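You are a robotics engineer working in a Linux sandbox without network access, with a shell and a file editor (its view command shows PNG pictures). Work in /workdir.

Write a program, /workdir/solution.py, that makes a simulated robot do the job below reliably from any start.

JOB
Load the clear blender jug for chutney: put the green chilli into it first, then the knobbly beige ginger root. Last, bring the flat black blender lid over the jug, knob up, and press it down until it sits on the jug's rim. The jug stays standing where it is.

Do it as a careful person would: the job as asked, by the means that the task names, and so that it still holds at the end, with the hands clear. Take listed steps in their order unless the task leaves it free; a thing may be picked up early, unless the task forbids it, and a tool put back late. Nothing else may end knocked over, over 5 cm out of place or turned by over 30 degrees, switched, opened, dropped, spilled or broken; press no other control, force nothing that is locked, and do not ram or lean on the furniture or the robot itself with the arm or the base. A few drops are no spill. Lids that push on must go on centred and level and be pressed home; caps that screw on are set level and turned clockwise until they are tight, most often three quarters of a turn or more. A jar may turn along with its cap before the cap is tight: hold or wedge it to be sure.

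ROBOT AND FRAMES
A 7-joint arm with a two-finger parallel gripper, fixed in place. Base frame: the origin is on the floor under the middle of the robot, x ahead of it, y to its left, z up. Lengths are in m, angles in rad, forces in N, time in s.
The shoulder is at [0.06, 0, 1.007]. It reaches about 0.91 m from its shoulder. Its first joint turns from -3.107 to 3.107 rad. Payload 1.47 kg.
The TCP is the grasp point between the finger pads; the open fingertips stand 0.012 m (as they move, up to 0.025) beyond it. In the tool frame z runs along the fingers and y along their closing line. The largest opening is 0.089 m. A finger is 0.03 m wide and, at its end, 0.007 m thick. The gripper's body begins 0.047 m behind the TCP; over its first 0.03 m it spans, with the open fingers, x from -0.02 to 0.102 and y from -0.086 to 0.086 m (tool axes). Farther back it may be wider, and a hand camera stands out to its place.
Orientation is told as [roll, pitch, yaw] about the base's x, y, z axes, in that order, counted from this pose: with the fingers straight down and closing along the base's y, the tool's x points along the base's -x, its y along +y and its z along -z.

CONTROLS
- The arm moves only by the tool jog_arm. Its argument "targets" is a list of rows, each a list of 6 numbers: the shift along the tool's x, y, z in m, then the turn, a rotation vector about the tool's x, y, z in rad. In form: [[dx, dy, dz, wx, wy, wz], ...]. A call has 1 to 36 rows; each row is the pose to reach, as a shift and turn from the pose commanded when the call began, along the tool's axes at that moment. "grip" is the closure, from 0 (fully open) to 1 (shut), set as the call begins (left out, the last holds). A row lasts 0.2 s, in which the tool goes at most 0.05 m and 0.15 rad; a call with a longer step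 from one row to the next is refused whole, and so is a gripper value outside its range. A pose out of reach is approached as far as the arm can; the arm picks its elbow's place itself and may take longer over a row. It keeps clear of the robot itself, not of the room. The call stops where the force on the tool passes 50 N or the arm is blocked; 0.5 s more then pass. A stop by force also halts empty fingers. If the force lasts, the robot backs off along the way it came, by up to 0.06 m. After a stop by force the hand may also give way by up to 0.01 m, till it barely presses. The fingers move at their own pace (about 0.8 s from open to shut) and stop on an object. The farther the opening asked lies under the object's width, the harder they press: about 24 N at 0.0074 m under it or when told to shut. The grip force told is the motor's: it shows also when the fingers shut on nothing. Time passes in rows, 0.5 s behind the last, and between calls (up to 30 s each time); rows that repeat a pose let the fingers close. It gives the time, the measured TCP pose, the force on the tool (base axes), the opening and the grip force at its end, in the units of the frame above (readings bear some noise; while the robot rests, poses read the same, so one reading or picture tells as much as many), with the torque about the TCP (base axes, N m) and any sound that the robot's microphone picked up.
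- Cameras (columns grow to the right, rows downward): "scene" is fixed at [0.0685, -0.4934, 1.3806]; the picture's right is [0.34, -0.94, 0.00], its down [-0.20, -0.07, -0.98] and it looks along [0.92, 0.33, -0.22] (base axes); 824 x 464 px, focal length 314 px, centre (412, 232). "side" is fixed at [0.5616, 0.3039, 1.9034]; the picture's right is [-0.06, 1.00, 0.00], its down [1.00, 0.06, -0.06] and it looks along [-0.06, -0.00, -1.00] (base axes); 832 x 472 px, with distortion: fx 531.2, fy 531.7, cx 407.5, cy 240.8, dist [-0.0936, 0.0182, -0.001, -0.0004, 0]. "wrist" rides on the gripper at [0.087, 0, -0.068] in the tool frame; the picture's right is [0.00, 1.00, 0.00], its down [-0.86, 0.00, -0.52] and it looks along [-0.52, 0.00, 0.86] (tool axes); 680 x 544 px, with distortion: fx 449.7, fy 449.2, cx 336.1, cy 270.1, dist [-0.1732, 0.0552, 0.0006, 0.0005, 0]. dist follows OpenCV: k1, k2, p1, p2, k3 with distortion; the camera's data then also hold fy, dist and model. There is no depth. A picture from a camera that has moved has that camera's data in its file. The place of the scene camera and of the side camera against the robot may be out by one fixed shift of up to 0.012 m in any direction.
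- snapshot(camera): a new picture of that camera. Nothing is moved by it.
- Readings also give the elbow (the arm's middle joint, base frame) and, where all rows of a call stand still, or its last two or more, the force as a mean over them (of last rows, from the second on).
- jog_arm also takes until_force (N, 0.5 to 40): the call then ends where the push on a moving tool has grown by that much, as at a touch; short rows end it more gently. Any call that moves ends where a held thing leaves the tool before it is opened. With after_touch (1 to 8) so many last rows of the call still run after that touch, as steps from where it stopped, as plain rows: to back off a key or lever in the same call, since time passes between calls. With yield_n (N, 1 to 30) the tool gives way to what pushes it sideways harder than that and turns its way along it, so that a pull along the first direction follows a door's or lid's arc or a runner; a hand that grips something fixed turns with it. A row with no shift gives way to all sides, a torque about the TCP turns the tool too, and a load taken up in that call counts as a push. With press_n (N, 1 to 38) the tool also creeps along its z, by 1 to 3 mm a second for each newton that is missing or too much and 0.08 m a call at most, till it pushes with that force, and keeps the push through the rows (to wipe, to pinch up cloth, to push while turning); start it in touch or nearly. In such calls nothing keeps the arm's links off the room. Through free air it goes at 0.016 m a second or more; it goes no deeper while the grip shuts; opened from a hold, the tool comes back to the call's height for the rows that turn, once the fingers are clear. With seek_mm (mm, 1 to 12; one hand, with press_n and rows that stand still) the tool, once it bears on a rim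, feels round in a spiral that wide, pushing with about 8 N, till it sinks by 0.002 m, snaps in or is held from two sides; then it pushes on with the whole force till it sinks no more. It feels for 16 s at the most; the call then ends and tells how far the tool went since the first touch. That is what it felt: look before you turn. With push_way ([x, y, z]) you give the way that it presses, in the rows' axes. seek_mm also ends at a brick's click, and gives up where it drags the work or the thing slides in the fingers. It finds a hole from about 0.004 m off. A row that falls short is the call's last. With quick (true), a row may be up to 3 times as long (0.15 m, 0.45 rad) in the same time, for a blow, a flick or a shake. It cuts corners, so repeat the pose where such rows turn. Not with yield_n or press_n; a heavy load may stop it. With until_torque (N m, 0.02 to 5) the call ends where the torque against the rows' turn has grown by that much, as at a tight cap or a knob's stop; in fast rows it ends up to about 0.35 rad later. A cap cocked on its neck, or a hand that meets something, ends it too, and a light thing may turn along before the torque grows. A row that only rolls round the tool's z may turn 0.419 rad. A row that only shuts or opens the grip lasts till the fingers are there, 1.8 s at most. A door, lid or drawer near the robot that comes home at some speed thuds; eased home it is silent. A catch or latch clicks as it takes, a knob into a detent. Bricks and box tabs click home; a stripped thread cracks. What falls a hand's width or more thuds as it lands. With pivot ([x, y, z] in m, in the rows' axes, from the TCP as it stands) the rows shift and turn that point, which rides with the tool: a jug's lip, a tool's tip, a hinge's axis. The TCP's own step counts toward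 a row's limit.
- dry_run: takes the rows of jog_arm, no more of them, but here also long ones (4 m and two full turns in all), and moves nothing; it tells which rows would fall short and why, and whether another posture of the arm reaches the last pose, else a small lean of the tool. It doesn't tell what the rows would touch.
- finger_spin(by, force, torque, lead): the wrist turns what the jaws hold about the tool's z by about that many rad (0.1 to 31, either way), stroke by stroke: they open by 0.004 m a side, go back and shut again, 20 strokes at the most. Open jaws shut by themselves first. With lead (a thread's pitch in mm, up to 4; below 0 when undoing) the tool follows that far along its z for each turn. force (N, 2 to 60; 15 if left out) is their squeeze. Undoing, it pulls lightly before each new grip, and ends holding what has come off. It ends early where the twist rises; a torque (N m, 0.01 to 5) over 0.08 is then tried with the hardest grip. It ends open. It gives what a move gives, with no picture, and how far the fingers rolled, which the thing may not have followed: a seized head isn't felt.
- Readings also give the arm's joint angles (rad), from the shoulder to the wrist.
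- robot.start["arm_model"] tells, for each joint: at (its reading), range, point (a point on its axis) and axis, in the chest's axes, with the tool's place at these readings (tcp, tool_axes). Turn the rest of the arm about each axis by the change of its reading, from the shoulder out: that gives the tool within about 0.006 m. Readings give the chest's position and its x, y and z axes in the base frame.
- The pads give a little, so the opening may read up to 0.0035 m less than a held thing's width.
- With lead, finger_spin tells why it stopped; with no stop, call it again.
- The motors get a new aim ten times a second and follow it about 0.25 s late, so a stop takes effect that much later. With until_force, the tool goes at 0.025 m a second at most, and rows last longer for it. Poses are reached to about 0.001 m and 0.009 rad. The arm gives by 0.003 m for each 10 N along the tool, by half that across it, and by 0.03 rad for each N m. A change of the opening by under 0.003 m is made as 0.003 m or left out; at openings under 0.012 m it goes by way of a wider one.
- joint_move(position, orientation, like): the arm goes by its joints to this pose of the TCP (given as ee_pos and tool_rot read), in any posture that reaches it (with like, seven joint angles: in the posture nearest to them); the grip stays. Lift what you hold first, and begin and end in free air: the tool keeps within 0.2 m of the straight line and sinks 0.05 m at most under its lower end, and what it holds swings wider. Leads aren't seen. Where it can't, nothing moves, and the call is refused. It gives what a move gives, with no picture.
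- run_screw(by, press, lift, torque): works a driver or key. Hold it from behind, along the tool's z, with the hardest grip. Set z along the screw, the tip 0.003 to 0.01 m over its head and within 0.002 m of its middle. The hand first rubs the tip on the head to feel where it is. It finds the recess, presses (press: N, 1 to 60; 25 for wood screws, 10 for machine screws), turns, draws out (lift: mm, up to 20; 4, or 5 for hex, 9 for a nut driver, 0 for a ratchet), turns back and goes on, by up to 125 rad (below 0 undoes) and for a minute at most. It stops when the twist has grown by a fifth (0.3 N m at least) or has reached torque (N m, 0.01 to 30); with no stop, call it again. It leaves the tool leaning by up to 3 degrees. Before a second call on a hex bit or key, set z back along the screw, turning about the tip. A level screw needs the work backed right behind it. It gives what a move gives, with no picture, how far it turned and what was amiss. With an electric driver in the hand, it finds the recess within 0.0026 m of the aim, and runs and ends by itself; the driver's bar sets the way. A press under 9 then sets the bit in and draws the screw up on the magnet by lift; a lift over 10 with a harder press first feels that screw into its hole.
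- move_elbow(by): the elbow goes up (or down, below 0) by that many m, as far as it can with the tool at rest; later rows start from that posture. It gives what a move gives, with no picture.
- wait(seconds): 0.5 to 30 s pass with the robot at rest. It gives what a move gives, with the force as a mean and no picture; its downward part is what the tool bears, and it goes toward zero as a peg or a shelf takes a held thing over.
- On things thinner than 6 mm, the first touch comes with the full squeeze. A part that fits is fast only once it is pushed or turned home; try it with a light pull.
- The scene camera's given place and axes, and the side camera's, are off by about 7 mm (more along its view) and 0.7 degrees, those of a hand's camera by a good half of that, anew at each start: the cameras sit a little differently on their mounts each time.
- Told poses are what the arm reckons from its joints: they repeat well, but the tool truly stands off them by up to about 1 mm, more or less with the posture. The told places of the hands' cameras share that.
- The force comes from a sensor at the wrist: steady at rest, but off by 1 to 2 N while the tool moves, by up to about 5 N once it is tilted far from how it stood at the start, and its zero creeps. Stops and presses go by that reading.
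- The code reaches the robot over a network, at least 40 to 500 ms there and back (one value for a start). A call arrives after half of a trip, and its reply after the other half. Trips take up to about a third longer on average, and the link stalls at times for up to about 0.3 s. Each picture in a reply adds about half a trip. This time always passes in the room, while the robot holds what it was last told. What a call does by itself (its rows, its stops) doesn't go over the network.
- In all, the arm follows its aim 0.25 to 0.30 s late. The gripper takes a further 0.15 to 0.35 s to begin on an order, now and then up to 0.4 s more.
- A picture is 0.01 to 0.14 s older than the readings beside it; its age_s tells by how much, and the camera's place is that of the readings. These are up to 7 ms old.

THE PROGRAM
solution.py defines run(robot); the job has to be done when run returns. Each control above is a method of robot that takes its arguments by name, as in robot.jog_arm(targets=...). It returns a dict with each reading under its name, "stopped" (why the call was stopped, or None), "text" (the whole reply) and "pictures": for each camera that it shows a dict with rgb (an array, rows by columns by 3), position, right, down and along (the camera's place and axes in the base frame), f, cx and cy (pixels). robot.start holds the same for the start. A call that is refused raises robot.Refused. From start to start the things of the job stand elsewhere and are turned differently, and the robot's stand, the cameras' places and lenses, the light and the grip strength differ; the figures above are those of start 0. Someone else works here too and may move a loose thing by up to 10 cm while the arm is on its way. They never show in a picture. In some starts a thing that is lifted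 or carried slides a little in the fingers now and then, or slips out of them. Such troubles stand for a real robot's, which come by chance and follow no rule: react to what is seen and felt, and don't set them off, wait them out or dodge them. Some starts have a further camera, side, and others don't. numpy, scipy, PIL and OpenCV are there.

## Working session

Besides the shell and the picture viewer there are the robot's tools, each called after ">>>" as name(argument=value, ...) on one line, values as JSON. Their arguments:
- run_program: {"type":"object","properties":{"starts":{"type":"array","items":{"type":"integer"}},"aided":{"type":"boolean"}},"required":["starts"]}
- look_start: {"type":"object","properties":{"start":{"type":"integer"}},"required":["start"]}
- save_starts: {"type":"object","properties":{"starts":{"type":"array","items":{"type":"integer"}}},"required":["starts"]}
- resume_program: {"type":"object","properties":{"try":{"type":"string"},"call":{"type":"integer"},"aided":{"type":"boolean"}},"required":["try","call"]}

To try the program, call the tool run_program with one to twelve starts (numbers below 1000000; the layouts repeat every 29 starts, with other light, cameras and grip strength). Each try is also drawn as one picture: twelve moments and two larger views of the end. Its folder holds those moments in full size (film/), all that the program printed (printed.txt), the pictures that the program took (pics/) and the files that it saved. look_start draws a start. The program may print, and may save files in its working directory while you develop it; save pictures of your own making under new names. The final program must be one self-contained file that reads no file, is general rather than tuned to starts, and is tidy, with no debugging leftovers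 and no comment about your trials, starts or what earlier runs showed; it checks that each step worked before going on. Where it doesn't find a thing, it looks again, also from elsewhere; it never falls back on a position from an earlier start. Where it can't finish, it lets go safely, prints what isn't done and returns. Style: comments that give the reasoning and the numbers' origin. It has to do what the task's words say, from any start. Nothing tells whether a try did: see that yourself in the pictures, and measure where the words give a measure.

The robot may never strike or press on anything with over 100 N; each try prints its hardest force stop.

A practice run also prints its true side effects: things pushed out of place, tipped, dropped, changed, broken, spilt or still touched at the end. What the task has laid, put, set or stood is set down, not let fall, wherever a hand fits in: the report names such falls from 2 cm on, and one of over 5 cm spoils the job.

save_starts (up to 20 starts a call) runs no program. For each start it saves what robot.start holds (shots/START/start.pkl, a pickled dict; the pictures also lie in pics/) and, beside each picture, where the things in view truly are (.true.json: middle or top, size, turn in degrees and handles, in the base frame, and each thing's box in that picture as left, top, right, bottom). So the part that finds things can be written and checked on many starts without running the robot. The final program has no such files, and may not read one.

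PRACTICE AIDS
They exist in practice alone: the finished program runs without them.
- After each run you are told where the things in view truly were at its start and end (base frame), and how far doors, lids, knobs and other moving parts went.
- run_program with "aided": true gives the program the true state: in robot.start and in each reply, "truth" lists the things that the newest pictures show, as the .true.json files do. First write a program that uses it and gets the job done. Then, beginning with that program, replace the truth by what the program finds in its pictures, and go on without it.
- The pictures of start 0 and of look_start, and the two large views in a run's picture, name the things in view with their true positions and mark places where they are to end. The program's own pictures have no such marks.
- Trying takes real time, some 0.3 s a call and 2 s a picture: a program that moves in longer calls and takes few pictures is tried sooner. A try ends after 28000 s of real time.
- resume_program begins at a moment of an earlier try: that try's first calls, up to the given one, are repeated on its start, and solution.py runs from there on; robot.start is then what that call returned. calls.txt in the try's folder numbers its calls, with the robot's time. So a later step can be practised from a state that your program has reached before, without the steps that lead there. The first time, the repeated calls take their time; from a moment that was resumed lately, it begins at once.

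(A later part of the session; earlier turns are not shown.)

```bash
cd /workdir && sed -n 1,330p dev/core_v12.py
```

```text
"""Load the blender jug: the chilli goes in, then the ginger, then the lid is pressed on.

Everything is found with the wrist camera, the only one that can be brought close.  A survey
calibrates that camera and maps the worktop; every thing is looked at again right before the
hand acts on it, and every step is checked by finger gap, touch and picture.

A pose is [x, y, z, roll, lean, heading]: heading is the compass direction of the hand's camera
side, lean swings the fingers toward that side, roll swings them along their closing line.
"""
import copy
import itertools
from collections import namedtuple

import cv2
import numpy as np
from scipy import ndimage
from scipy.optimize import least_squares
from scipy.spatial import ConvexHull, cKDTree
from scipy.spatial.transform import Rotation

# ---- The things' shapes (m), measured in rectified wrist pictures -------------------------------
# Circles that show as edges: (radius, height over the thing's foot, weight in the match).
JUG_RINGS = ((0.0295, 0.028, 1.0),      # steel hub
             (0.047, 0.022, 0.7),       # black foot
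             (0.059, 0.062, 0.5),       # where the bowl turns into the wall
             (0.0695, 0.205, 1.0),      # rim, outside
             (0.0665, 0.205, 0.5))      # rim, inside
LID_RINGS = ((0.072, 0.0215, 1.0),      # edge
             (0.024, 0.035, 0.7))       # knob
LID_PLUG_RING = ((0.060, 0.039, 1.0),)  # shows when the lid lies upside down
JUG_MATCH = 0.27            # a part of the jug matches its rings by 0.3 or more, other things by less
JUG_HEIGHT = 0.205
JUG_WALL = ((0.022, 0.032, 0.062, 0.205), (0.047, 0.051, 0.059, 0.0695))    # heights, radii
# The handle's middle line as (distance from the jug's axis, height), and its tube's radius.
HANDLE = np.array([(0.072, 0.177), (0.098, 0.173), (0.109, 0.158), (0.109, 0.100),
                   (0.100, 0.088), (0.072, 0.072)])
HANDLE_TUBE = 0.0085
LID_RADIUS, LID_HEIGHT = 0.073, 0.039
LID_SHOULDER = 0.0245       # the lid's top beside the knob, over its foot
LID_PLUG = 0.012            # how deep the plug under the lid sinks into the jug
KNOB = 0.050                # the knob's width between the pads
# Per food: its thickness, its area (m^2) and length from above, how steeply it is held over the jug
# and whether it is tender.  The chilli is as long as the jug is wide, so it would jam if it went in
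# level, and it is hollow, so the jaws' full 20 to 30 N may crush it.
FOODS = {"chilli": dict(thick=0.015, area=15.5e-4, length=0.112, slope=0.75, tender=True),
         "ginger": dict(thick=0.026, area=38.5e-4, length=0.097, slope=0.35, tender=False)}
GLOSS = 0.007               # how wide a lamp's white reflection is on the chilli
UTENSIL = 0.03              # how high the utensils on the worktop lie
STOVE = 0.17                # how high the stove stands with what is on it

# ---- The hand (tool frame), from the robot's description and pictures of it ---------------------
FULL_GAP = 0.089
CAMERA = np.array([0.087, 0.0, -0.068])
CAMERA_TILT = 0.544         # at this lean the camera looks straight down: atan(0.52 / 0.86)
FINGERS_DOWN = np.diag([-1.0, 1.0, -1.0])
UP = np.array([0.0, 0.0, 1.0])
EYE = 0.40                  # m; with the camera so high, the fingertips stay 0.07 m over the jug
MARGINS = (0.025, 0.01)     # m kept from the jug, and from other tall things, which are mapped too large
ROW = (0.04, 0.125)         # m and rad per row, a fifth under the robot's limits
BEND = 0.5                  # rad; the wrist is best kept so far from straight, which is reckoned to 0.2
TOUCH = 3.5                 # N; a moving tool's force reading is off by up to 2 N
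SKIM = 0.0015               # m between fingertips and worktop, whose height is known to 1 mm
ATTEMPTS = 24               # per thing; enough even if every other carry slips
PRESS = 15.0                # N; firm, yet its sideways part stays too small to shove the jug
DETOUR = 3.0                # the cost of not taking a food at once; sound grasps cost less

# A way to take a food: the hand's pose and opening, the food's width there, how far a utensil is in
# the fingers' way, and whether the grip is a makeshift that only serves to draw it into the open.
Grasp = namedtuple("Grasp", "pose gap width in_way makeshift")
# A way to push a food: the hand's pose behind it, its opening, and its shift from there.
Push = namedtuple("Push", "pose gap shift")


class Setback(Exception):
    """A step went wrong in a way that looking again and retrying may mend."""


class GiveUp(Exception):
    """The job can't be finished."""


# ==== Geometry ===================================================================================

def wrap(angle):
    return (angle + np.pi) % (2 * np.pi) - np.pi


def compass(angle):
    return np.array([np.cos(angle), np.sin(angle), 0.0])


def at_height(places, z):
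    """Points (x, y) of a plan, put on the level z."""
    return np.concatenate([places, np.full(places.shape[:-1] + (1,), z)], -1)


def direction(start, end):
    return np.arctan2(end[1] - start[1], end[0] - start[0])


def axes_of(pose):
    """The tool's axes as columns; takes one pose or an array of them."""
    angles = np.asarray(pose)[..., 3:] + [0, 0, np.pi]
    return Rotation.from_euler("xyz", angles).as_matrix() @ FINGERS_DOWN


def tipped(pose, pivot, normal):
    """The pose turned about the pivot by the least turn that takes the vertical to the normal."""
    axis = np.cross(UP, normal)
    turn = Rotation.from_rotvec(axis * tilt_of(normal) / (np.linalg.norm(axis) + 1e-12)).as_matrix()
    roll, lean, yaw = Rotation.from_matrix(turn @ axes_of(pose) @ FINGERS_DOWN).as_euler("xyz")
    return np.r_[pivot + turn @ (pose[:3] - pivot), roll, lean, pose[5] + wrap(yaw - np.pi - pose[5])]


def moved(pose, shift):
    return np.concatenate([pose[..., :3] + shift, pose[..., 3:]], -1)


def backed(pose, by=0.05):
    """The pose drawn back along the fingers."""
    return moved(pose, -by * axes_of(pose)[..., 2])


def steps(way, shift, turn):
    """Poses along straight legs through the given ones, at most so far apart."""
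    out = []
    for a, b in zip(way, way[1:]):
        n = max(np.linalg.norm((b - a)[:3]) / shift, np.abs((b - a)[3:]).sum() / turn, 1)
        out += list(np.linspace(a, b, int(np.ceil(n)) + 1)[1:])
    return np.array(out)


def tip_reach(gap):
    """How far the fingertips stand beyond the TCP: they ride on links of 0.055 m, which gives
    the described 0.012 m when open and 0.025 m at the most."""
    return np.sqrt(0.055 ** 2 - (gap / 2 - 0.009) ** 2) - 0.030


def hand_spheres(gap):
    """Spheres (x, y, z, radius) that fill the hand at this opening."""
    tip, half = tip_reach(gap), gap / 2
    rods = [((0.037, 0, -0.125, 0.006), (0.093, 0, -0.083, 0.006)),        # camera's stalk
            ((0.093, 0, -0.083, 0.021), (0.093, 0, -0.083, 0.021)),        # camera
            ((-0.040, 0, -0.090, 0.022), (-0.040, 0, -0.106, 0.022)),      # box opposite to it
            ((0, 0, -0.150, 0.046), (0, 0, -0.280, 0.046))]                # wrist
    for side in (-1, 1):
        for x in (-0.0115, 0, 0.0115):                                     # finger
            rods += [((x, side * (half + 0.0035), tip - 0.0035, 0.0035),
                      (x, side * (half + 0.0035), tip - 0.015, 0.0035)),
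                     ((x * 0.8, side * (half + 0.006), tip - 0.020, 0.006),
                      (x * 0.7, side * (half + 0.009), tip - 0.046, 0.009))]
        elbow = (0, side * (0.046 + 0.38 * gap), -0.024 - 0.51 * gap, 0.008)
        rods += [((0, side * (half + 0.012), tip - 0.046, 0.008), elbow),  # knuckles
                 (elbow, (0, side * 0.040, -0.085, 0.008))]
        for x, y in itertools.product((-1, 1), (0.013, 0.039)):            # body
            rods.append(((x * 0.012, side * y, -0.059, 0.013), (x * 0.023, side * y * 0.8, -0.140, 0.016)))
    out = []
    for a, b in np.array(rods, float):
        out += list(np.linspace(a, b, int(np.linalg.norm((b - a)[:3]) / a[3]) + 2))
    return np.array(out)


def handle_line(foot, angle, count=40):
    """Points along the middle of the jug's handle, for one direction of it or several."""
    run_ = np.r_[0, np.cumsum(np.linalg.norm(np.diff(HANDLE, axis=0), axis=1))]
    at = np.linspace(0, run_[-1], count)
    out, height = np.interp(at, run_, HANDLE[:, 0]), np.interp(at, run_, HANDLE[:, 1])
    angle = np.asarray(angle)[..., None]
    return foot + np.stack(np.broadcast_arrays(out * np.cos(angle), out * np.sin(angle), height), -1)


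def circles(feet, normals, radius, height, count=120):
    """One circle of points about each foot, square to its normal: (feet, count, 3)."""
    u = np.cross(normals, [0.6, 0.8, 0.0])
    u /= np.linalg.norm(u, axis=-1, keepdims=True)
    v = np.cross(normals, u)
    t = np.linspace(0, 2 * np.pi, count, endpoint=False)[:, None]
    return (feet + height * normals)[:, None] + radius * (np.cos(t) * u[:, None] + np.sin(t) * v[:, None])


def beside_and_over(beside, over):
    """The distance from an upright cylinder, given how far a point is beside it and over it."""
    return np.where((beside > 0) & (over > 0), np.hypot(beside, over), np.maximum(beside, over))


def tilt_of(normal):
    return float(np.arccos(np.clip(normal[2], -1, 1)))


# ==== Pictures ===================================================================================

class View:
    """A wrist picture with its camera, and a mask of the pixels that the hand leaves free."""

    def __init__(self, picture, pose, gap, mount):
        self.rgb = np.ascontiguousarray(picture["rgb"])
        self.height, self.width = self.rgb.shape[:2]
        self.told_at = np.array(picture["position"], float)
        told = np.column_stack([picture["right"], picture["down"], picture["along"]])
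        self.told_axes = Rotation.from_matrix(told).as_matrix()
        self.K = np.array([[picture["f"], 0, picture["cx"]],
                           [0, picture.get("fy", picture["f"]), picture["cy"]], [0, 0, 1]], float)
        self.dist = np.array(picture.get("dist", np.zeros(5)), float)
        self.pose, self.gap = pose, gap
        # In log brightness, an edge on the black things counts as much as one on the floor.
        self.log = np.log(cv2.GaussianBlur(self.rgb.astype(np.float32).mean(2), (0, 0), 0.7) + 8)
        self.remount(mount)

    def remount(self, mount):
        """Correct the told place by the mount's error: a turn and a shift in the camera's axes."""
        self.axes = self.told_axes @ Rotation.from_rotvec(mount[:3]).as_matrix()
        self.at = self.told_at + self.told_axes @ mount[3:6]
        self.free = np.ones((self.height, self.width), bool)
        tip, tool = tip_reach(self.gap), axes_of(self.pose)
        for side in (-1, 1):
            # A finger and its knuckle as two boxes, 0.003 m larger than they are.
            for thick, end, back in ((0.015, tip + 0.003, -0.03), (0.043, tip - 0.038, -0.045)):
                box = itertools.product((-0.018, 0.018), side * (self.gap / 2 + np.array([-0.003, thick])),
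                                        (end, back))
                self.hide(self.pose[:3] + np.array(list(box)) @ tool.T)

    def hide(self, points):
        """Mask out what the hull of these points covers."""
        mask = self.free.astype(np.uint8)
        cv2.fillConvexPoly(mask, cv2.convexHull(self.project(points).astype(np.int32)), 0)
        self.free, self.fields = mask > 0, {}

    def without(self, mask):
        """A copy of the view in which these pixels, and the edges round them, don't count."""
        view = copy.copy(self)
        view.free, view.fields = self.free & ~ndimage.binary_dilation(mask, iterations=3), {}
        return view

    def project(self, points):
        local = (points - self.at) @ self.axes
        depth = np.maximum(local[..., 2], 1e-3)
        x, y = local[..., 0] / depth, local[..., 1] / depth
        k1, k2, p1, p2, k3 = self.dist
        r2 = np.minimum(x * x + y * y, 1.5)     # the lens model only holds within the picture
        k = 1 + r2 * (k1 + r2 * (k2 + r2 * k3))
        u = self.K[0, 0] * (x * k + 2 * p1 * x * y + p2 * (r2 + 2 * x * x)) + self.K[0, 2]
        v = self.K[1, 1] * (y * k + 2 * p2 * x * y + p1 * (r2 + 2 * y * y)) + self.K[1, 2]
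        return np.clip(np.stack([u, v], -1), -5000, 5000).astype(np.float32)

    def rays(self, pixels):
        """The pixels' directions in the camera's axes."""
        flat = cv2.undistortPointsIter(np.array(pixels, float).reshape(-1, 1, 2), self.K, self.dist, None, None,
                                       (cv2.TERM_CRITERIA_COUNT, 20, 0)).reshape(-1, 2)
        return np.c_[flat, np.ones(len(flat))]

    def on_level(self, pixels, z):
        way = self.rays(pixels) @ self.axes.T
        return self.at + way * ((z - self.at[2]) / np.minimum(way[:, 2], -1e-6))[:, None]

    def read(self, mask, pixels):
        """A mask's values at these pixels; False outside the picture."""
        u, v = np.rint(pixels[..., 0]).astype(int), np.rint(pixels[..., 1]).astype(int)
        inside = (u >= 2) & (v >= 2) & (u < self.width - 2) & (v < self.height - 2)
        return inside & mask[np.clip(v, 0, self.height - 1), np.clip(u, 0, self.width - 1)]

    def sees(self, pixels):
        return self.read(self.free, pixels)

    def plan(self, image, grid, z):
        """The image as a plan of the level z, and where that plan is valid."""
        pixels = self.project(at_height(grid, z))
        return cv2.remap(image, pixels, None, cv2.INTER_LINEAR, borderMode=cv2.BORDER_REPLICATE), self.sees(pixels)

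    def agreement(self, pixels, tangents, blur=0):
        """How well the picture's edges run along the tangents: 1 along, -1 across, 0 on average
        in noise.  Strength hardly counts, so the jug's faint rim weighs as much as its hub."""
        if blur not in self.fields:
            image = cv2.GaussianBlur(self.log, (0, 0), blur) if blur else self.log
            self.fields[blur] = np.dstack(edge_field(image, 0.012 / (1 + blur), self.free))
        field = cv2.remap(self.fields[blur], pixels, None, cv2.INTER_LINEAR)
        x, y = tangents[..., 0], tangents[..., 1]
        return (field[..., 0] * (y * y - x * x) - 2 * field[..., 1] * x * y) / (x * x + y * y + 1e-12)


def edge_field(image, grain, valid):
    """Cosine and sine of twice the gradient's direction, fading out under the grain's level."""
    gx, gy = cv2.Sobel(image, cv2.CV_32F, 1, 0) / 8, cv2.Sobel(image, cv2.CV_32F, 0, 1) / 8
    scale = (valid / (gx * gx + gy * gy + grain ** 2)).astype(np.float32)
    return (gx * gx - gy * gy) * scale, 2 * gx * gy * scale


def bridged(mask, width):
    """The mask with all gaps filled that are narrower than so many pixels."""
    disc = cv2.getStructuringElement(cv2.MORPH_ELLIPSE, (int(width) | 1,) * 2)
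    return cv2.morphologyEx(mask.astype(np.uint8), cv2.MORPH_CLOSE, disc)


def plan_grid(centre, half, cell):
    line = np.arange(-half, half, cell)
    return np.dstack(np.meshgrid(centre[0] + line, centre[1] + line))


def calibrate(views):
    """The camera mount's error and the worktop's height, from features shared by the views.

    The told mount is off by about 4 mm and 0.4 degrees, and the lid has only 4 mm of play.  The
    right mount makes the rays to a feature meet, and most features lie on one level: the worktop.
    """
    sift = cv2.SIFT_create(3000, contrastThreshold=0.015)
    features = []
    for view in views:
        grey = (16 * np.sqrt(view.rgb.mean(2))).astype(np.uint8)       # lifts the dark speckle
        points, marks = sift.detectAndCompute(grey, view.free.astype(np.uint8))
        features.append((view.rays([p.pt for p in points]), marks) if len(points) > 10 else None)
    pairs = []
    for (i, a), (j, b) in itertools.combinations([f for f in enumerate(features) if f[1]], 2):
        for best, second in cv2.BFMatcher().knnMatch(a[1], b[1], k=2):
            if best.distance < 0.8 * second.distance:
                pairs.append((i, j, a[0][best.queryIdx], b[0][best.trainIdx]))
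    if len(pairs) < 200:
        raise Setback("the pictures share too few features")
    first, second, ray_a, ray_b = map(np.array, zip(*pairs))
    told_at, told_axes = np.array([v.told_at for v in views]), np.array([v.told_axes for v in views])

    def meet(x):
        """Per pair: height and range where the rays pass, by how much they miss each other, and
        how far apart they hit the level x[6]."""
        at, axes = told_at + told_axes @ x[3:6], told_axes @ Rotation.from_rotvec(x[:3]).as_matrix()
        a, b = np.einsum("nij,nj->ni", axes[first], ray_a), np.einsum("nij,nj->ni", axes[second], ray_b)
        base, across = at[second] - at[first], np.cross(a, b)
        size = np.linalg.norm(across, axis=1) + 1e-9
        reach = (np.cross(base, b) * across).sum(1) / size ** 2
        hits = [at[k] + ray * ((x[6] - at[k, 2]) / ray[:, 2])[:, None] for k, ray in ((first, a), (second, b))]
        return at[first, 2] + reach * a[:, 2], reach, (base * across).sum(1) / size, (hits[0] - hits[1])[:, :2]
```

```bash
cd /workdir && sed -n 330,720p dev/core_v12.py
```

```text
    x = np.zeros(7)
    heights, reach, miss, _ = meet(x)
    heights = heights[(abs(miss) < 0.015) & (reach > 0.15) & (reach < 0.9)]    # not floor, not hand
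    if len(heights) < 100:
        raise Setback("no worktop shows in the pictures")
    x[6] = heights[np.argmax([(abs(heights - z) < 0.008).sum() for z in heights])]
    for tolerance in (0.015, 0.006, 0.003, 0.002):
        _, reach, miss, apart = meet(x)
        level = np.linalg.norm(apart, axis=1) < tolerance
        other = ~level & (abs(miss) < tolerance) & (reach > 0.15) & (reach < 1.6)

        def errors(y):
            # Each in units of its spread: half a pixel, one pixel, and the mount's described error.
            _, _, missed, split = meet(y)
            return np.r_[split[level].ravel() / 0.0007, missed[other] / (0.002 * reach[other]),
                         y[:3] / 0.005, y[3:6] / 0.003]

        x = least_squares(errors, x, loss="soft_l1", x_scale=0.005).x
    if level.sum() < 60:
        raise Setback("the camera's calibration doesn't settle")
    return x[:6], x[6]


def map_worktop(views, top, centre, home, low_things):
    """The worktop's front edge, as lines for inset(), and the points round the centre, from 0.05 m
    to the stove's height, where something may stand.

    Space is free where a camera looked through it onto the worktop's speckle as a second view
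    shows it too, into the outline of a low thing, or onto the floor between the worktop and home.
    """
    half, cell = 0.66, 0.0015
    grid, speckle, valids = plan_grid(centre, half, cell), [], []
    for view in views:
        plan, valid = view.plan(view.log, grid, top)
        fine = cv2.GaussianBlur(plan, (0, 0), 0.7) - cv2.GaussianBlur(plan, (0, 0), 3)
        speckle.append(fine / np.sqrt(cv2.GaussianBlur(fine * fine, (0, 0), 4) + 0.004 ** 2) * valid)
        valids.append(valid[2::4, 2::4])
    grid, cell = grid[2::4, 2::4], 4 * cell
    bare = np.zeros((len(views),) + grid.shape[:2], bool)
    for (i, a), (j, b) in itertools.combinations(enumerate(speckle), 2):
        if np.linalg.norm(views[i].at - views[j].at) < 0.06:
            continue                            # from one place, everything looks alike
        # Bare worktop correlates by about 0.8, anything else by under 0.4.
        alike = cv2.GaussianBlur(cv2.resize(a * b, grid.shape[1::-1], interpolation=cv2.INTER_AREA), (0, 0), 1.7)
        bare[[i, j]] |= ndimage.binary_opening(alike > 0.5, iterations=2)
    # Chance likenesses, and edges of other things on that level, make patches of up to 0.01 m^2;
    # the worktop in view has about 0.4 m^2.
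    patches, _ = ndimage.label(bare.any(0))
    worktop = (patches > 0) & (np.bincount(patches.ravel())[patches] * cell ** 2 > 0.03)
    if not worktop.any():
        raise Setback("no bare worktop shows in the pictures")
    sides = ConvexHull(grid[worktop]).equations
    edge = sides[sides @ np.r_[home[:2], 1] > 0]
    floor = inset(edge, grid) < 0.02
    known = floor | np.any([inset(ConvexHull(thing[:, :2]).equations, grid) > 0 for thing in low_things], 0)
    # Thin utensils, with what they hide, leave strips of up to 0.06 m in the masks.
    clear = [bridged(b | known, 0.063 / cell) * v for b, v in zip(bare, valids)]
    near, points = grid[~floor], []
    for height in np.arange(0.05, STOVE + 0.001, 0.01):
        free = np.zeros(len(near), bool)
        for view, mask in zip(views, clear):
            behind = view.at[:2] + (near - view.at[:2]) / (1 - height / (view.at[2] - top))
            free |= ndimage.map_coordinates(mask, ((behind - grid[0, 0]) / cell).T[::-1], order=0) > 0
        points.append(at_height(near[~free], top + height))
    return edge, np.vstack(points)


def inset(edge, points):
    """How far points lie behind the lines of a convex edge."""
    return -(points[..., :2] @ edge[:, :2].T + edge[:, 2]).max(-1)


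def ring_match(views, rings, feet, normals=UP, blur=0):
    """For each foot: the summed edge agreement along the rings, and how many views' worth of them
    was visible."""
    feet = np.atleast_2d(feet)
    normals = np.broadcast_to(normals, feet.shape)
    total, seen, whole = np.zeros(len(feet)), np.zeros(len(feet)), sum(ring[2] for ring in rings)
    for (radius, height, weight), view in itertools.product(rings, views):
        pixels = view.project(circles(feet, normals, radius, height))
        tangents = np.roll(pixels, -1, 1) - np.roll(pixels, 1, 1)
        total += weight / whole * view.agreement(pixels, tangents, blur).mean(1)
        seen += weight / whole * view.sees(pixels).mean(1)
    return total, seen


def ring_refine(views, rings, foot, normal=UP):
    """The best foot within 4 mm on the same level, its match (0.6 to 0.8 for the thing itself,
    under 0.35 for anything else) and the share of the rings seen."""
    feet = foot + np.mgrid[-10:11, -10:11, 0:1].reshape(3, -1).T * 0.0004
    total, seen = ring_match(views, rings, feet, normal)
    weight, best = np.maximum(total - 0.75 * total.max(), 0) + 1e-12, total.argmax()
    # The added 0.1 keeps a scrap of a ring from passing for the whole thing.
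    return weight @ feet / weight.sum(), total[best] / (seen[best] + 0.1), seen[best]


def ring_search(views, rings, centre, half):
    """The foot of the upright thing with these rings on the centre's level, or None."""
    cell = 0.0015                               # about a pixel from the survey's height
    grid = plan_grid(centre, half + 0.075, cell)
    total, seen = np.zeros((2,) + grid.shape[:2], np.float32)
    for radius, height, weight in rings:
        size = int(radius / cell) + 2
        y, x = np.mgrid[-size:size + 1, -size:size + 1].astype(np.float32)
        square = x * x + y * y + 1e-6
        ring = np.exp(-0.5 * ((np.sqrt(square) - radius / cell) / 0.6) ** 2)
        ring *= weight / sum(r[2] for r in rings) / ring.sum()
        sums = np.zeros((3,) + grid.shape[:2], np.float32)
        for view in views:
            plan, valid = view.plan(view.log, grid, centre[2] + height)
            sums += np.array([*edge_field(plan, 0.015, valid), valid], np.float32)
        parts = [cv2.filter2D(part, -1, ring * kernel, borderType=cv2.BORDER_CONSTANT)
                 for part, kernel in zip(sums, ((x * x - y * y) / square, 2 * x * y / square, 1))]
        total, seen = total + parts[0] + parts[1], seen + parts[2]
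    score, found = total / (seen + 0.5), []
    for _ in range(3):
        row, column = np.unravel_index(score.argmax(), score.shape)
        foot, match, share = ring_refine(views, rings, np.r_[grid[row, column], centre[2]])
        if match > 0.42 and share > 0.35:
            found.append((match * share / (share + 0.5), foot))
        cv2.circle(score, (int(column), int(row)), 12, -1, -1)
    return max(found, key=lambda f: f[0])[1] if found else None


def handle_direction(views, foot):
    """The compass direction in which both flanks of the handle's tube show best."""
    angles = np.radians(np.arange(0, 360, 2.0))
    line = handle_line(foot, angles)
    along = np.gradient(line, axis=1)
    total, seen = 0, 0
    for view, side in itertools.product(views, (-1, 1)):
        across = np.cross(along, line - view.at)
        flank = line + side * HANDLE_TUBE * across / np.linalg.norm(across, axis=-1, keepdims=True)
        pixels = view.project(flank)
        total = total + view.agreement(pixels, view.project(flank + along) - pixels).mean(1)
        seen = seen + view.sees(pixels).mean(1)
    return angles[np.argmax(total / (seen + 1))]


def find_lid(views, centre, half):
    """The foot of a lid that lies on the centre's level, or partly on a utensil, or None."""
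    for rise in (0, 0.005, 0.01, 0.015):
        foot = ring_search(views, LID_RINGS, centre + rise * UP, half)
        if foot is not None:
            return foot
    return None


def lid_outline(foot):
    """The worktop that the lid and its shadow hide in a slanting view."""
    return circles(foot[None], UP[None], LID_RADIUS + 0.012, 0, 24)[0]


def fit_lid(views, foot, normal, shift, tilt):
    """The lid's foot, normal and match near a guess that may be off by so much shift and tilt.

    A random search that narrows in on the best matches, first in blurred pictures, where an edge
    draws from farther off.
    """
    random = np.random.default_rng(0)
    u = np.cross(normal, [0.6, 0.8, 0.0])
    u /= np.linalg.norm(u)
    sideways = np.array([u, np.cross(normal, u)])
    # The lid is varied about the middle of its edge, so that shift and tilt hardly mix.
    edge = LID_RINGS[0][1]

    def lids(x):
        normals = normal + x[:, 3:] @ sideways
        normals /= np.linalg.norm(normals, axis=1, keepdims=True)
        return foot + edge * (normal - normals) + x[:, :3], normals

    spread = np.array([shift] * 3 + [tilt] * 2) / 2
    mean, cover = np.zeros(5), np.diag(spread ** 2)
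    for blur in (4, 4, 4, 2, 2, 2, 0, 0, 0, 0, 0):
        x = random.multivariate_normal(mean, cover, 1500)
        total, seen = ring_match(views, LID_RINGS, *lids(x), blur)
        best = x[np.argsort(-total / (seen + 0.1))[:40]]
        mean, cover = best.mean(0), 2.5 * np.cov(best.T) + np.diag((spread / 200) ** 2)
    feet, normals = lids(mean[None])
    total, seen = ring_match(views, LID_RINGS, feet, normals)
    return feet[0], normals[0], total[0] / (seen[0] + 0.1)


def worktop_colour(views):
    """The colour of the dark grey that fills most of the pictures; it shows the colour cast."""
    pixels = np.vstack([v.rgb[::4, ::4][v.free[::4, ::4]] for v in views]).astype(np.float32)
    dark = pixels[pixels.mean(1) < np.percentile(pixels.mean(1), 60)]
    return np.median(dark, axis=0) + 1


def food_mask(view, name, grey):
    """Pixels of the food's colour.  Without the cast, red : green : blue is about 0.5 : 1 : 0.37
    on the chilli and 1.2 : 1 : 0.64 on the ginger; the bounds lie halfway to grey and to wood."""
    red, green, blue = cv2.split(cv2.GaussianBlur(view.rgb, (0, 0), 0.8) / (grey / grey.mean()) + 2)
    if name == "chilli":
        return (green > 1.18 * red) & (green > 1.3 * blue) & (green > 22)
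    return (red > 1.38 * blue) & (green > 1.22 * blue) & (red > 1.04 * green) & (red < 1.42 * green) & (red > 60)


def food_blobs(view, name, grey):
    """The outlines, in pixels, of the patches that have the food's colour."""
    def outlines(mask):
        mask = bridged(mask, GLOSS * view.K[0, 0] / EYE)
        found = cv2.findContours(mask, cv2.RETR_EXTERNAL, cv2.CHAIN_APPROX_NONE)[0]
        return [outline for outline in found if cv2.contourArea(outline) >= 150]

    blobs, light = [], cv2.GaussianBlur(view.rgb[..., 1], (0, 0), 0.8)
    for outline in outlines(food_mask(view, name, grey) & view.free):
        inside = cv2.drawContours(np.zeros_like(light), [outline], 0, 1, -1) > 0
        # The ginger is twice as bright as the worktop or more; oil has its hue but is dark.
        if name == "chilli" or np.median(view.rgb[inside, 0]) > 1.9 * grey[0]:
            blobs.append(outline)
        # Its image in the stove's steel front may join it, and is half as bright as the ginger.
        bright = inside & (light > 0.6 * np.percentile(light[inside], 75))
        if name == "ginger" and bright.sum() < 0.85 * inside.sum() and light[bright].mean() > 2.5 * grey[1]:
            blobs += outlines(bright)
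    return [outline[:, 0].astype(float) for outline in blobs]


class Food:
    """A food's outline on the level of its middle, from its outline in a view."""

    def __init__(self, name, view, pixels, z):
        self.name, self.view, self.pixels = name, view, pixels
        self.outline = view.on_level(pixels, z)
        moments = cv2.moments((self.outline[:, :2] * 1000).astype(np.float32))
        self.area = max(moments["m00"], 1e-6) / 1e6
        self.middle = np.array([moments["m10"] / self.area / 1e9, moments["m01"] / self.area / 1e9, z])
        self.angle = 0.5 * np.arctan2(2 * moments["mu11"], moments["mu20"] - moments["mu02"])
        self.length = np.ptp(self.outline @ compass(self.angle))
        self.whole = all(view.sees(pixels + step).all() for step in itertools.product((-3, 3), repeat=2))

    def likeness(self):
        """1 at the food's own size, 0.6 at a quarter more or less area or a sixth in length."""
        own = FOODS[self.name]
        off = np.log(self.area / own["area"]) / 0.25, np.log(self.length / own["length"] + 1e-6) / 0.17
        return np.exp(-0.5 * np.square(off).sum())

    def core(self):
        """Points at least 2 mm inside the outline: they show the food's colour from any side."""
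        polygon = (self.outline[:, :2] * 1000).astype(np.float32)
        grid = plan_grid(self.middle, 0.07, 0.003).reshape(-1, 2)
        grid = grid[[cv2.pointPolygonTest(polygon, tuple(1000 * p), True) > 2 for p in grid]]
        return at_height(grid, self.middle[2])


def find_food(views, name, grey, top, near=None, least=0.1):
    """The food on the worktop that most views agree on, as the view from most nearly above shows
    it, or None.  Things of its colour at other heights don't line up between the views."""
    z = top + FOODS[name]["thick"] / 2
    found = [Food(name, view, pixels, z) for view in views for pixels in food_blobs(view, name, grey)]
    found = [f for f in found if f.likeness() > least / 5]
    if near is not None:                        # twice as far as someone may have moved it
        found = [f for f in found if np.linalg.norm(f.middle - near) < 0.2]
    groups = [[g for g in found if np.linalg.norm(g.middle - f.middle) < 0.025] for f in found]
    group = max(groups, key=lambda foods: sum(f.likeness() for f in foods), default=[])
    if sum(f.likeness() for f in group) < least:
        return None
    return max(group, key=lambda f: f.whole + 0.5 * f.likeness() - 3 * np.linalg.norm((f.view.at - f.middle)[:2]))


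def coverage(view, food, grey):
    """How much of the food's place, as far as the view sees it, still shows the food's colour."""
    points = food.core()
    pixels = view.project(points)
    pixels = pixels[view.sees(pixels)]
    if len(pixels) < 5:
        return 0.0
    scale = view.K[0, 0] / np.linalg.norm(points - view.at, axis=1).min()
    return view.read(bridged(food_mask(view, food.name, grey), GLOSS * scale) > 0, pixels).mean()


def low_clutter(food, grey, top):
    """Points of the utensils near the food: whatever is strongly coloured, or thin and bright."""
    view, grid, level = food.view, plan_grid(food.middle, 0.15, 0.002), top + UTENSIL / 2
    plan, valid = view.plan(view.rgb, grid, level)
    plan = plan / (grey / grey.mean()) + 4
    light = cv2.GaussianBlur(plan.mean(2), (0, 0), 0.8)
    coloured = plan.max(2) > 1.6 * plan.min(2)
    glinting = light > 1.9 * ndimage.grey_opening(light, size=9)
    own = view.plan(food_mask(view, food.name, grey).astype(np.float32), grid, level)[0] > 0.2
    patches, _ = ndimage.label((coloured | glinting) & valid & ~ndimage.binary_dilation(own, iterations=2))
    # A patch of under 1 cm^2 is a glint on the worktop or the chilli's pale stalk.
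    places = grid[(patches > 0) & (np.bincount(patches.ravel())[patches] > 25)]
    return np.vstack([at_height(places, top + z) for z in np.arange(UTENSIL, 0, -0.004)])


def grips_on(food, widely):
    """Ways to pinch the food, best first: (cost, middle, direction across the pads, width).

    A good pinch touches at two points that face each other, well inside the 0.03 m wide pads,
    on a line through the food's middle of mass.  Sought widely, its ends count too.
    """
    # A slim food is swung square to the pads, so only a stout one may be taken well askew.
    grips, stout = [], food.area / food.length > 0.025
    most_turn, most_slide = 1.5 if widely and stout else 0.5, 0.06 if widely else 0.036
    for turn, slide in itertools.product(np.arange(-most_turn, most_turn + 0.05, 0.1),
                                         np.arange(-most_slide, most_slide + 0.002, 0.004)):
        along, across = compass(food.angle + turn), compass(food.angle + turn + np.pi / 2)
        x, y = (food.outline - food.middle) @ along - slide, (food.outline - food.middle) @ across
        under, waist = abs(x) < 0.016, y[abs(x) < 0.003]
        if len(waist) < 4:
            continue
        x, y = x[under], y[under]
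        left, right = x[y > y.max() - 0.0012], x[y < y.min() + 0.0012]
        width = np.ptp(y)
        skew = max(left.min() - right.max(), right.min() - left.max(), 0) / width
        outermost = max(abs(left).min(), abs(right).min())
        if np.ptp(waist) > 0.007 and width < FULL_GAP - 0.012 and skew < 0.5:
            askew = abs(turn) * (0.5 if stout and width > 0.04 else 4)
            thin = max(0.014 - np.ptp(waist), 0) / 0.002
            # A cost of 1 is as bad as a grip 0.02 m off the middle of mass.
            cost = abs(slide) / 0.02 + 4 * skew + max(outermost - 0.007, 0) / 0.008 + askew + thin
            middle = food.middle + slide * along + across * (y.max() + y.min()) / 2
            grips.append((cost, middle, food.angle + turn, width))
    # Of grips within 7 mm and 0.2 rad of each other, the best stands for all.
    distinct = []
    for grip in sorted(grips, key=lambda grip: grip[0]):
        if all(np.linalg.norm(grip[1] - g[1]) > 0.007 or abs(grip[2] - g[2]) > 0.21 for g in distinct):
            distinct.append(grip)
    return distinct[:70 if widely else 16]


def lowered(poses, gap, width, ground):
    """Poses with the TCP at a grip's middle, shifted so that the fingertips skim the ground with the
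    pads on both sides of that middle; and how far each lets the fingertips reach past it."""
    tools, lean, height = axes_of(poses), abs(poses[:, 4]) + 1e-6, poses[:, 2] - ground - SKIM
    # A leaning pad stands on a corner.  The food goes in the middle of the pad's level cut at its
    # height, which runs from one long edge to the tip's edge or to the other long edge.
    behind = height * np.tan(lean)
    cut = (np.minimum(height / np.tan(lean), 0.03 / np.cos(lean) - behind) - behind) / 2
    side = np.where(poses[:, 4] > 0, -1.0, 1.0)
    in_pad = np.c_[side * (0.015 - cut * np.cos(lean) - height * np.sin(lean)), 0 * cut,
                   tip_reach(width) + cut * np.sin(lean) - height * np.cos(lean)]
    places = poses[:, :3] - np.einsum("nij,nj->ni", tools, in_pad)
    corners = np.array([(x, y * (g / 2 + 0.007), tip_reach(g)) for g in (gap, width)
                        for x in (-0.015, 0.015) for y in (-1, 1)])
    rise = ground + SKIM - places[:, 2] - (tools[:, 2] @ corners.T).min(1)
    places -= tools[:, :, 2] * (rise / -tools[:, 2, 2])[:, None]
    return np.c_[places, poses[:, 3:]], height - rise


def behind_food(food, angles, way, lane):
    """Poses, one for each set of angles, in which shut fingers skim the ground 6 mm behind the food,
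    ready to push it this way and so far to the left of its middle; and how far each finger's slope
    hangs over its toe, the part that meets the food's flank."""
    thick, left = FOODS[food.name]["thick"], np.cross(UP, way)
    poses = np.c_[np.zeros((len(angles), 3)), angles]
    # The four edges of the shut fingers, which thicken by 1 mm in 4 on either side.
    edges = np.array([(x, y * (0.007 + up / 4), tip_reach(0) - up)
                      for x in (-0.015, 0.015) for y in (-1, 1) for up in np.arange(0, 0.04, 0.002)])
    points = edges @ axes_of(poses).transpose(0, 2, 1)
    rise = SKIM - points[..., 2].min(1)
    ahead, aside, height = points @ way, points @ left, points[..., 2] + rise[:, None]
    toe, beside = height < 0.6 * thick, height < thick + 0.003
    toe_front, front = (np.where(part, ahead, -1).max(1, keepdims=True) for part in (toe, beside))
    leading = toe & (ahead > toe_front - 0.003)
    across = lane - (aside * leading).sum(1, keepdims=True) / leading.sum(1, keepdims=True)
    x, y = (food.outline - food.middle) @ way, (food.outline - food.middle) @ left - across
    in_lane = ((y > np.where(beside, aside, 1).min(1, keepdims=True) - 0.005)
               & (y < np.where(beside, aside, -1).max(1, keepdims=True) + 0.005))
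    along = np.where(in_lane, x, 1).min(1, keepdims=True) - 0.006 - front
    poses[:, :3] = food.middle + along * way + across * left + (rise[:, None] - thick / 2) * UP
    return poses, (front - toe_front)[:, 0]


# ==== The arm ====================================================================================

class Arm:
    """Moves the hand through poses and keeps its last readings."""

    def __init__(self, robot):
        self.robot = robot
        model = robot.start["arm_model"]
        joints, tcp, along = np.array(model["point"]), np.array(model["tcp"]), np.array(model["axis"][6])
        chest = np.array(robot.start["chest axes"]).T
        self.shoulder = robot.start["chest position"] + chest @ joints[1]
        self.upper, self.fore = np.linalg.norm(joints[3] - joints[1]), np.linalg.norm(joints[5] - joints[3])
        # The forearm is cranked: its axis dips by this much under the line from elbow to wrist.
        self.crank = np.arccos((joints[5] - joints[3]) @ model["axis"][4] / self.fore)
        self.wrist_back = (tcp - joints[5]) @ along
        self.wrist_aside = np.linalg.norm(tcp - joints[5] - self.wrist_back * along)
        self.note(robot.start)
        self.asked = self.gap           # the opening last asked for

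    def note(self, reply):
        roll, lean, yaw = reply["tool_rot"]
        self.pose = np.r_[reply["ee_pos"], roll, lean, self.heading_at(reply["ee_pos"], yaw - np.pi)]
        self.gap, self.reply = reply["finger_gap"], reply
        return reply
```

```bash
cd /workdir && sed -n 720,1080p dev/core_v12.py
```

```text
        return reply

    def bearing(self, point):
        return direction(self.shoulder, point)

    def distance(self, points):
        return np.linalg.norm(np.asarray(points)[..., :2] - self.shoulder[:2], axis=-1)

    def heading_at(self, point, heading):
        """The last joint is in the middle of its range when the camera faces away from the robot,
        so headings are counted within half a turn of that."""
        return self.bearing(point) + wrap(heading - self.bearing(point))

    def around(self, bearing, distance, z, lean, turn=0.0):
        x, y, _ = self.shoulder + distance * compass(bearing)
        return np.array([x, y, z, 0, lean, bearing + turn])

    def wrists(self, poses):
        """Where the wrist joint is when it lies as near to the shoulder as it can."""
        along = axes_of(poses)[..., 2]
        back = poses[..., :3] - self.wrist_back * along
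        inward = self.shoulder - back
        inward = inward - along * (inward * along).sum(-1, keepdims=True)
        return back + self.wrist_aside * inward / np.linalg.norm(inward, axis=-1, keepdims=True)

    def spare_reach(self, poses):
        """How far the arm is from being stretched, or folded to under 0.28 m."""
        length = np.linalg.norm(self.wrists(poses) - self.shoulder, axis=-1)
        return np.minimum(self.upper + self.fore - length, length - 0.28)

    def wrist_bend(self, poses):
        """The angle between the forearm and the fingers, with the elbow up.  Near zero, two joints
        line up and have to spin against each other, and the hand may sway."""
        x, y, z = np.moveaxis(self.wrists(poses) - self.shoulder, -1, 0)
        out, length = np.hypot(x, y), np.sqrt(x * x + y * y + z * z)
        cosine = (self.fore ** 2 + length ** 2 - self.upper ** 2) / (2 * self.fore * length)
        rise = np.arctan2(z, out) - np.arccos(np.clip(cosine, -1, 1)) - self.crank
        forearm = np.stack([np.cos(rise) * x / out, np.cos(rise) * y / out, np.sin(rise)], -1)
        return np.arccos(np.clip((forearm * axes_of(poses)[..., 2]).sum(-1), -1, 1))

    def rows(self, poses):
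        tool = axes_of(self.pose)
        turns = Rotation.from_matrix(tool.T @ axes_of(poses)).as_rotvec()
        return np.c_[(poses[:, :3] - self.pose[:3]) @ tool, turns].tolist()

    def can_follow(self, way):
        reply = self.robot.dry_run(targets=self.rows(steps([self.pose, *way], 0.1, 0.3)[:36]))
        return "row" not in str(reply.get("would fall short", "")).split("(")[0]

    def follow(self, way):
        """Go through these poses in free air."""
        # Rows count from the commanded pose, which a press leaves too deep; a second go mends that.
        for leg in (way, way[-1:]):
            poses = steps([self.pose, *leg], *ROW)
            poses = np.vstack([poses, poses[-1]])   # a row to settle in, so that pictures are sharp
            for start in range(0, len(poses), 36):
                self.note(self.robot.jog_arm(targets=self.rows(poses[start:start + 36])))
                if self.reply["stopped"]:
                    raise Setback("a move was stopped: " + self.reply["stopped"])
            if not self.misses(way[-1], 0.008):
                return
        raise Setback("the arm fell short of a pose")

    def misses(self, pose, limit):
        turn = Rotation.from_matrix(axes_of(self.pose).T @ axes_of(pose)).magnitude()
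        return np.linalg.norm(self.pose[:3] - pose[:3]) > limit or turn > 10 * limit

    def settle(self, pose):
        """Take out what a long move leaves over: its rows count from a pose known to 0.009 rad."""
        for _ in range(2):
            if self.misses(pose, 0.0012):
                self.follow([pose])

    def feel(self, pose, step=0.003):
        """Creep to the pose; True if something was touched on the way.  The arm stops 0.25 s late,
        so at 3 mm a row it presses 4 mm, or about 12 N, past a touch."""
        poses = steps([self.pose, pose], step, 0.03)
        for start in range(0, len(poses), 36):
            self.note(self.robot.jog_arm(targets=self.rows(poses[start:start + 36]), until_force=TOUCH))
            if self.reply["stopped"]:
                return True
        return False

    def nudge(self, shift):
        """Shift the commanded pose by a few mm, whatever the hand is leaning on."""
        self.note(self.robot.jog_arm(targets=self.rows(moved(self.pose, shift)[None])))

    def press_down(self, force):
        way = (axes_of(self.pose).T @ -UP).tolist()
        return self.note(self.robot.jog_arm(targets=[[0.0] * 6] * 8, press_n=force, push_way=way))

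    def set_gap(self, gap):
        self.asked = float(np.clip(gap, 0, FULL_GAP))
        self.note(self.robot.jog_arm(targets=[[0.0] * 6], grip=1 - self.asked / FULL_GAP))

    def pinch(self, gap):
        """Close from this opening on until the pads press with 8 N.  The jaws' smallest step, 3 mm,
        adds 12 N at the most, so the squeeze stays under 20 N."""
        while gap > 0.002:
            self.set_gap(gap)
            if self.reply["grip_force"] > 8:
                return
            gap -= 0.0031

    def rest(self):
        """Give fingers that have lost their load, and the load itself, a second to come to rest."""
        self.note(self.robot.wait(seconds=1.0))

    def holds(self):
        """Fingers that have lost their load go slack or shut, and no load is thinner than 6 mm."""
        return self.gap > 0.006 and self.reply["grip_force"] > 2

    def swing_to(self, pose):
        """Go to a pose by the joints, into the posture with the elbow up and the wrist unwound."""
        like = [float(self.bearing(pose)), -0.2, 0.0, 1.8, 0.0, 1.0, float(self.bearing(pose) - pose[5])]
        orientation = [float(pose[3]), float(pose[4]), float(wrap(pose[5] + np.pi))]
        try:
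            self.note(self.robot.joint_move(position=pose[:3].tolist(), orientation=orientation, like=like))
        except self.robot.Refused:
            self.follow([pose])


# ==== The job ====================================================================================

class Job:
    def __init__(self, robot):
        self.robot, self.arm = robot, Arm(robot)
        self.mount = np.zeros(6)
        self.top = self.grey = None     # the worktop's height and colour
        self.views = []                 # the survey's pictures
        self.jug = self.handle = None   # the jug's foot, and the direction of its handle
        self.jug_match = JUG_MATCH      # the match that bears out the jug's place in the next view
        self.edge = None                # the worktop's front edge
        self.tall = cKDTree(np.zeros((0, 3)))   # points of the tall things on the worktop
        self.places = {}                # where the loose things were last seen
        self.low_things = []            # their outlines, wherever they hid the worktop in a picture
        self.load = None                # spheres of the held thing, in the tool frame
        self.load_name = None
        self.lid_in_hand = None         # the held lid's foot and normal, in the tool frame
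        self.taken_at = None            # the pose in which it was taken, the one before, the opening

    # ---- Moving clear of things -----------------------------------------------------------------

    def spheres(self, poses, gap):
        """The hand, its load and the wrist joint at these poses: middles and radii."""
        poses = np.atleast_2d(poses)
        body = hand_spheres(gap) if self.load is None else np.vstack([hand_spheres(gap), self.load])
        middles = poses[:, None, :3] + body[:, :3] @ axes_of(poses).transpose(0, 2, 1)
        return np.concatenate([middles, self.arm.wrists(poses)[:, None]], 1), np.r_[body[:, 3], 0.07]

    def from_jug(self, points, hollow=False):
        """How far points are from the jug and its handle.  A hollow jug may be reached into."""
        local = points - self.jug
        out = np.hypot(local[..., 0], local[..., 1]) - np.interp(local[..., 2], *JUG_WALL)
        out = abs(out + 0.002) - 0.002 if hollow else out
        clear = beside_and_over(out, local[..., 2] - JUG_HEIGHT)
        for point in handle_line(self.jug, self.handle, 14):
            clear = np.minimum(clear, np.linalg.norm(points - point, axis=-1) - HANDLE_TUBE - 0.002)
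        return clear

    def from_things(self, points, hollow=False, lid=True):
        """How far points are from the jug and the lid."""
        clear = self.from_jug(points, hollow)
        if lid and "lid" in self.places:
            local = points - self.places["lid"]
            out = np.hypot(local[..., 0], local[..., 1]) - LID_RADIUS
            clear = np.minimum(clear, beside_and_over(out, local[..., 2] - LID_HEIGHT))
        return clear

    def room(self, poses, gap, hollow=False, lid=True):
        """Per pose, the hand's clearance from the jug and the lid."""
        points, radii = self.spheres(poses, gap)
        if self.jug is None:
            return points[..., 2].min(1) - (self.top + JUG_HEIGHT)
        return (self.from_things(points, hollow, lid) - radii).min(1)

    def intrusion(self, poses, gap, obstacles, margin):
        """Per pose, how far the hand comes within the margin of a tree of obstacle points."""
        points, radii = self.spheres(poses, gap)
        depths = [margin + r - obstacles.query(points[:, radii == r], distance_upper_bound=margin + r)[0].min(1)
                  for r in np.unique(radii)]
        return np.maximum(np.max(depths, axis=0), 0)

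    def map_round(self, place, views):
        """Map the worktop between a place and the jug, from the survey and views from above it."""
        self.edge, tall = map_worktop([*self.views, *views], self.top, (place + self.jug) / 2, self.arm.shoulder,
                                      self.low_things)
        self.tall = cKDTree(tall[self.from_jug(tall) > 0.03])     # the jug is known better

    def from_tall(self, places):
        """How far places on the worktop are from the tall things, at the height of the hand's body."""
        return self.tall.query(at_height(places[..., :2], self.top + 0.09))[0]

    def crowding(self, places):
        """How ill a food lies there for being picked up: 1 for each 0.02 m that an open, upright hand
        lacks from the jug, the lid, the tall things, the worktop's edge or the end of the arm's reach."""
        lacks = [0.17 - np.linalg.norm((places - self.jug)[..., :2], axis=-1), 0.11 - self.from_tall(places),
                 0.07 - inset(self.edge, places), self.arm.distance(places) - 0.74]
        if "lid" in self.places:
            lacks.append(0.14 - np.linalg.norm((places - self.places["lid"])[..., :2], axis=-1))
        return np.maximum(lacks, 0).sum(0) / 0.02

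    def raised(self, pose, height):
        """The pose raised until all of the hand and its load is so high over the worktop."""
        points, radii = self.spheres(pose, self.arm.gap)
        return moved(pose, UP * max(self.top + height - (points[0, :, 2] - radii).min(), 0))

    def lifted(self, pose):
        """The pose raised to pass over the jug, and drawn in as far as the arm's reach asks."""
        pose = self.raised(pose, JUG_HEIGHT + 0.04)
        while self.arm.spare_reach(pose) < 0.006 and self.arm.distance(pose) > 0.55:
            pose = moved(pose, -0.005 * compass(self.arm.bearing(pose)))
        return pose

    def clearances(self, way):
        """The least clearance along a way from the jug and the lid, and from other tall things; zero
        if it leaves the arm's reach.  Its ends may lie close to something: what counts there is only
        that it gets clear as it goes, by 1 mm in 10."""
        poses = np.vstack([way[0], steps(way, 0.012, 0.06)])
        if self.arm.spare_reach(poses[1:]).min() < min(0.003, self.arm.spare_reach(way[0]) - 0.001):
            return np.zeros(2)
        gap = self.arm.gap
        clear = np.array([self.room(poses, gap), 0.02 - self.intrusion(poses, gap, self.tall, 0.02)])
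        gone = np.r_[0, np.linalg.norm(np.diff(poses[:, :3], axis=0), axis=1).cumsum()]
        enough = np.minimum(clear[:, :1] + 0.1 * gone, clear[:, -1:] + 0.1 * (gone[-1] - gone)) - 0.002
        return np.minimum(np.where(clear < enough, clear, np.inf).min(1), MARGINS)

    def ways(self, start, goal):
        """Ways between two poses, simple ones first, then detours at random for cramped places."""
        back, ahead = backed(start, 0.08), backed(goal, 0.08)
        yield from ([goal], [self.lifted(start), goal], [self.lifted(goal), goal],
                    [self.lifted(start), self.lifted(goal), goal],
                    [back, self.lifted(back), goal], [self.lifted(start), self.lifted(ahead), ahead, goal],
                    [back, self.lifted(back), self.lifted(ahead), ahead, goal])
        random = np.random.default_rng(0)

        def detour(pose):
            """From a low pose a little aside, then up, leaning so that the arm reaches there.  From a
            high one toward the robot, as a stretched arm has no reach to spare for turning the hand."""
            if pose[2] > self.top + JUG_HEIGHT:
                inward = -random.uniform(0, 0.1) * compass(self.arm.bearing(pose))
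                return [moved(self.lifted(pose), inward + random.uniform(0, 0.02) * UP)]
            aside = pose + random.uniform([-0.06, -0.06, 0, 0, 0, -0.3], [0.06, 0.06, 0.1, 0, 0.3, 0.3])
            lean, heading = random.uniform([-0.2, 0], [0.9, 1])
            return [aside, self.lifted(np.r_[aside[:3], 0, lean, start[5] + heading * (goal[5] - start[5])])]

        for _ in range(60):
            yield [*detour(start), *detour(goal)[::-1], goal]

    def route(self, start, goal):
        """The simplest way that keeps the margins; failing that the best one, or None if that comes
        within 5 mm of the jug."""
        rated = []
        for way in self.ways(start, goal):
            clear = self.clearances([start, *way])
            if (clear >= MARGINS).all():
                return way
            if clear[0] > 0.005:
                rated.append((clear.sum(), way))
        return max(rated, key=lambda option: option[0])[1] if rated else None

    def hazard(self, way):
        """A measure of the harm if the load fell on this way: over the worktop's edge, where the
        arm can't reach it, or onto the lid.  Things bounce by about a quarter of their fall."""
        poses = steps(way, *ROW)
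        margin = inset(self.edge, poses)
        if "lid" in self.places:
            margin = np.minimum(margin, np.linalg.norm(poses[:, :2] - self.places["lid"][:2], axis=1) - 0.03)
        bounce = 0.01 + 0.22 * (poses[:, 2] - self.top)
        # The first term makes every row high up count a little, wherever it is.
        return (6 * bounce ** 2 + np.exp(-0.5 * (np.maximum(margin, 0) / bounce) ** 2)).sum()

    def low_route(self, goal):
        """A way for the load that stays just over the utensils till it is beside the jug, and rises
        where a fall would do the least harm.  None if no such way beats rising on the spot."""
        arm = self.arm
        start = self.raised(arm.pose, UTENSIL + 0.022)
        rise = UP * (self.raised(start, JUG_HEIGHT + 0.04)[2] - start[2])
        begin, ways = (np.linalg.norm(start[:2] - self.jug[:2]), direction(self.jug, start), start[5]), []
        for out, swing, heading in itertools.product((0.13, 0.16, 0.19, 0.22), np.linspace(-1.6, 1.6, 17),
                                                     (start[5], goal[5])):
            # The low part curves round the jug.
            low = [np.r_[(self.jug + r * compass(a))[:2], start[2:5], h]
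                   for r, a, h in np.linspace(begin, (out, begin[1] + swing, heading), 4)]
            ways.append([arm.pose, *low, moved(low[-1], rise)])
        hazards = np.array([self.hazard([*way, goal]) for way in ways])
        for k in np.argsort(hazards)[:(hazards < self.hazard([arm.pose, moved(start, rise), goal])).sum()]:
            rest = (self.clearances(ways[k]) >= MARGINS).all() and self.route(ways[k][-1], goal)
            if rest and arm.can_follow(ways[k][1:] + rest):
                return ways[k][1:] + rest
        return None

    def go(self, goal):
        """Move to a pose clear of things, and make sure that a load has come along."""
        arm = self.arm
        carrying_up = self.load is not None and arm.pose[2] < self.top + JUG_HEIGHT < goal[2]
        way = (carrying_up and self.low_route(goal)) or self.route(arm.pose, goal)
        if way is None:
            raise Setback("there is no clear way for the hand")
        arm.follow(way)
        self.check_hold()

    def check_hold(self):
        if self.load is None:
            return
        if self.arm.reply["grip_force"] < 5:        # a tapered thing has slid toward its thin end
            self.arm.pinch(self.arm.asked - 0.0031)
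        if not self.arm.holds():
            raise Setback("the %s slipped out of the fingers" % self.load_name)

    # ---- Looking --------------------------------------------------------------------------------

    def snap(self, hide_load=True):
        arm = self.arm
        view = View(self.robot.snapshot(camera="wrist")["pictures"]["wrist"], arm.pose, arm.gap, self.mount)
        if self.load is not None and hide_load:
            skin = np.vstack([self.load[:, :3] + way * self.load[:, 3:] for way in (*np.eye(3), *-np.eye(3))])
            view.hide(arm.pose[:3] + skin @ axes_of(arm.pose).T)
        return view

    def clear_sight(self):
        """Open empty fingers out of the picture's middle.  They need free air for that."""
        if self.load is None and self.arm.asked < FULL_GAP:
            self.arm.set_gap(FULL_GAP)

    def look_at(self, point, back=0.0, aside=0.0, height=EYE):
        """A view of a point from so high over the worktop, and as nearly so far toward the robot
        and to the left as the arm reaches.  The point is put a little above the picture's middle,
        where the fingers don't cover it."""
        bearing = self.arm.bearing(point)
        ahead, left = compass(bearing), compass(bearing + np.pi / 2)
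        for short in back + np.array(sorted(np.arange(-0.2, 0.4, 0.02), key=abs)):
            eye = np.r_[point[:2], self.top + height] - short * ahead + aside * left
            pose = np.r_[eye, 0, CAMERA_TILT + np.arctan2(short, eye[2] - point[2]) - 0.06, bearing]
            pose = moved(pose, -axes_of(pose) @ CAMERA)
            if self.arm.spare_reach(pose) > 0.015:
                break
        self.go(pose)
        self.clear_sight()
        # Move by move the elbow drifts sideways, till the first joint meets its limit.
        if self.load is None and abs(self.arm.reply["joint angles"][2]) > 0.4:
            self.arm.swing_to(pose)
        return self.snap()

    def look_round(self, point):
        """Views of a point from above and from two sides, for what one view leaves open."""
        return [self.look_at(point, back, aside, 0.46) for back, aside in ((0, 0), (0.08, 0.1), (0.08, -0.1))]

    def sweep(self, bearings, lean=0.62):
        """Pictures along an arc at the height at which the hand starts; from there each takes in
        0.8 by 0.6 m of a worktop, the outer half of the arm's reach."""
        views = []
        for bearing in bearings:
            self.arm.swing_to(self.arm.around(bearing, 0.48, self.arm.shoulder[2] + 0.22, lean))
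            views.append(self.snap())
        return views

    def survey(self, shift):
        """Calibrate the camera and find the jug, the lid and the foods; shift turns all bearings."""
        arm, low = self.arm, self.arm.shoulder[2] + 0.135
        arm.set_gap(FULL_GAP)
```

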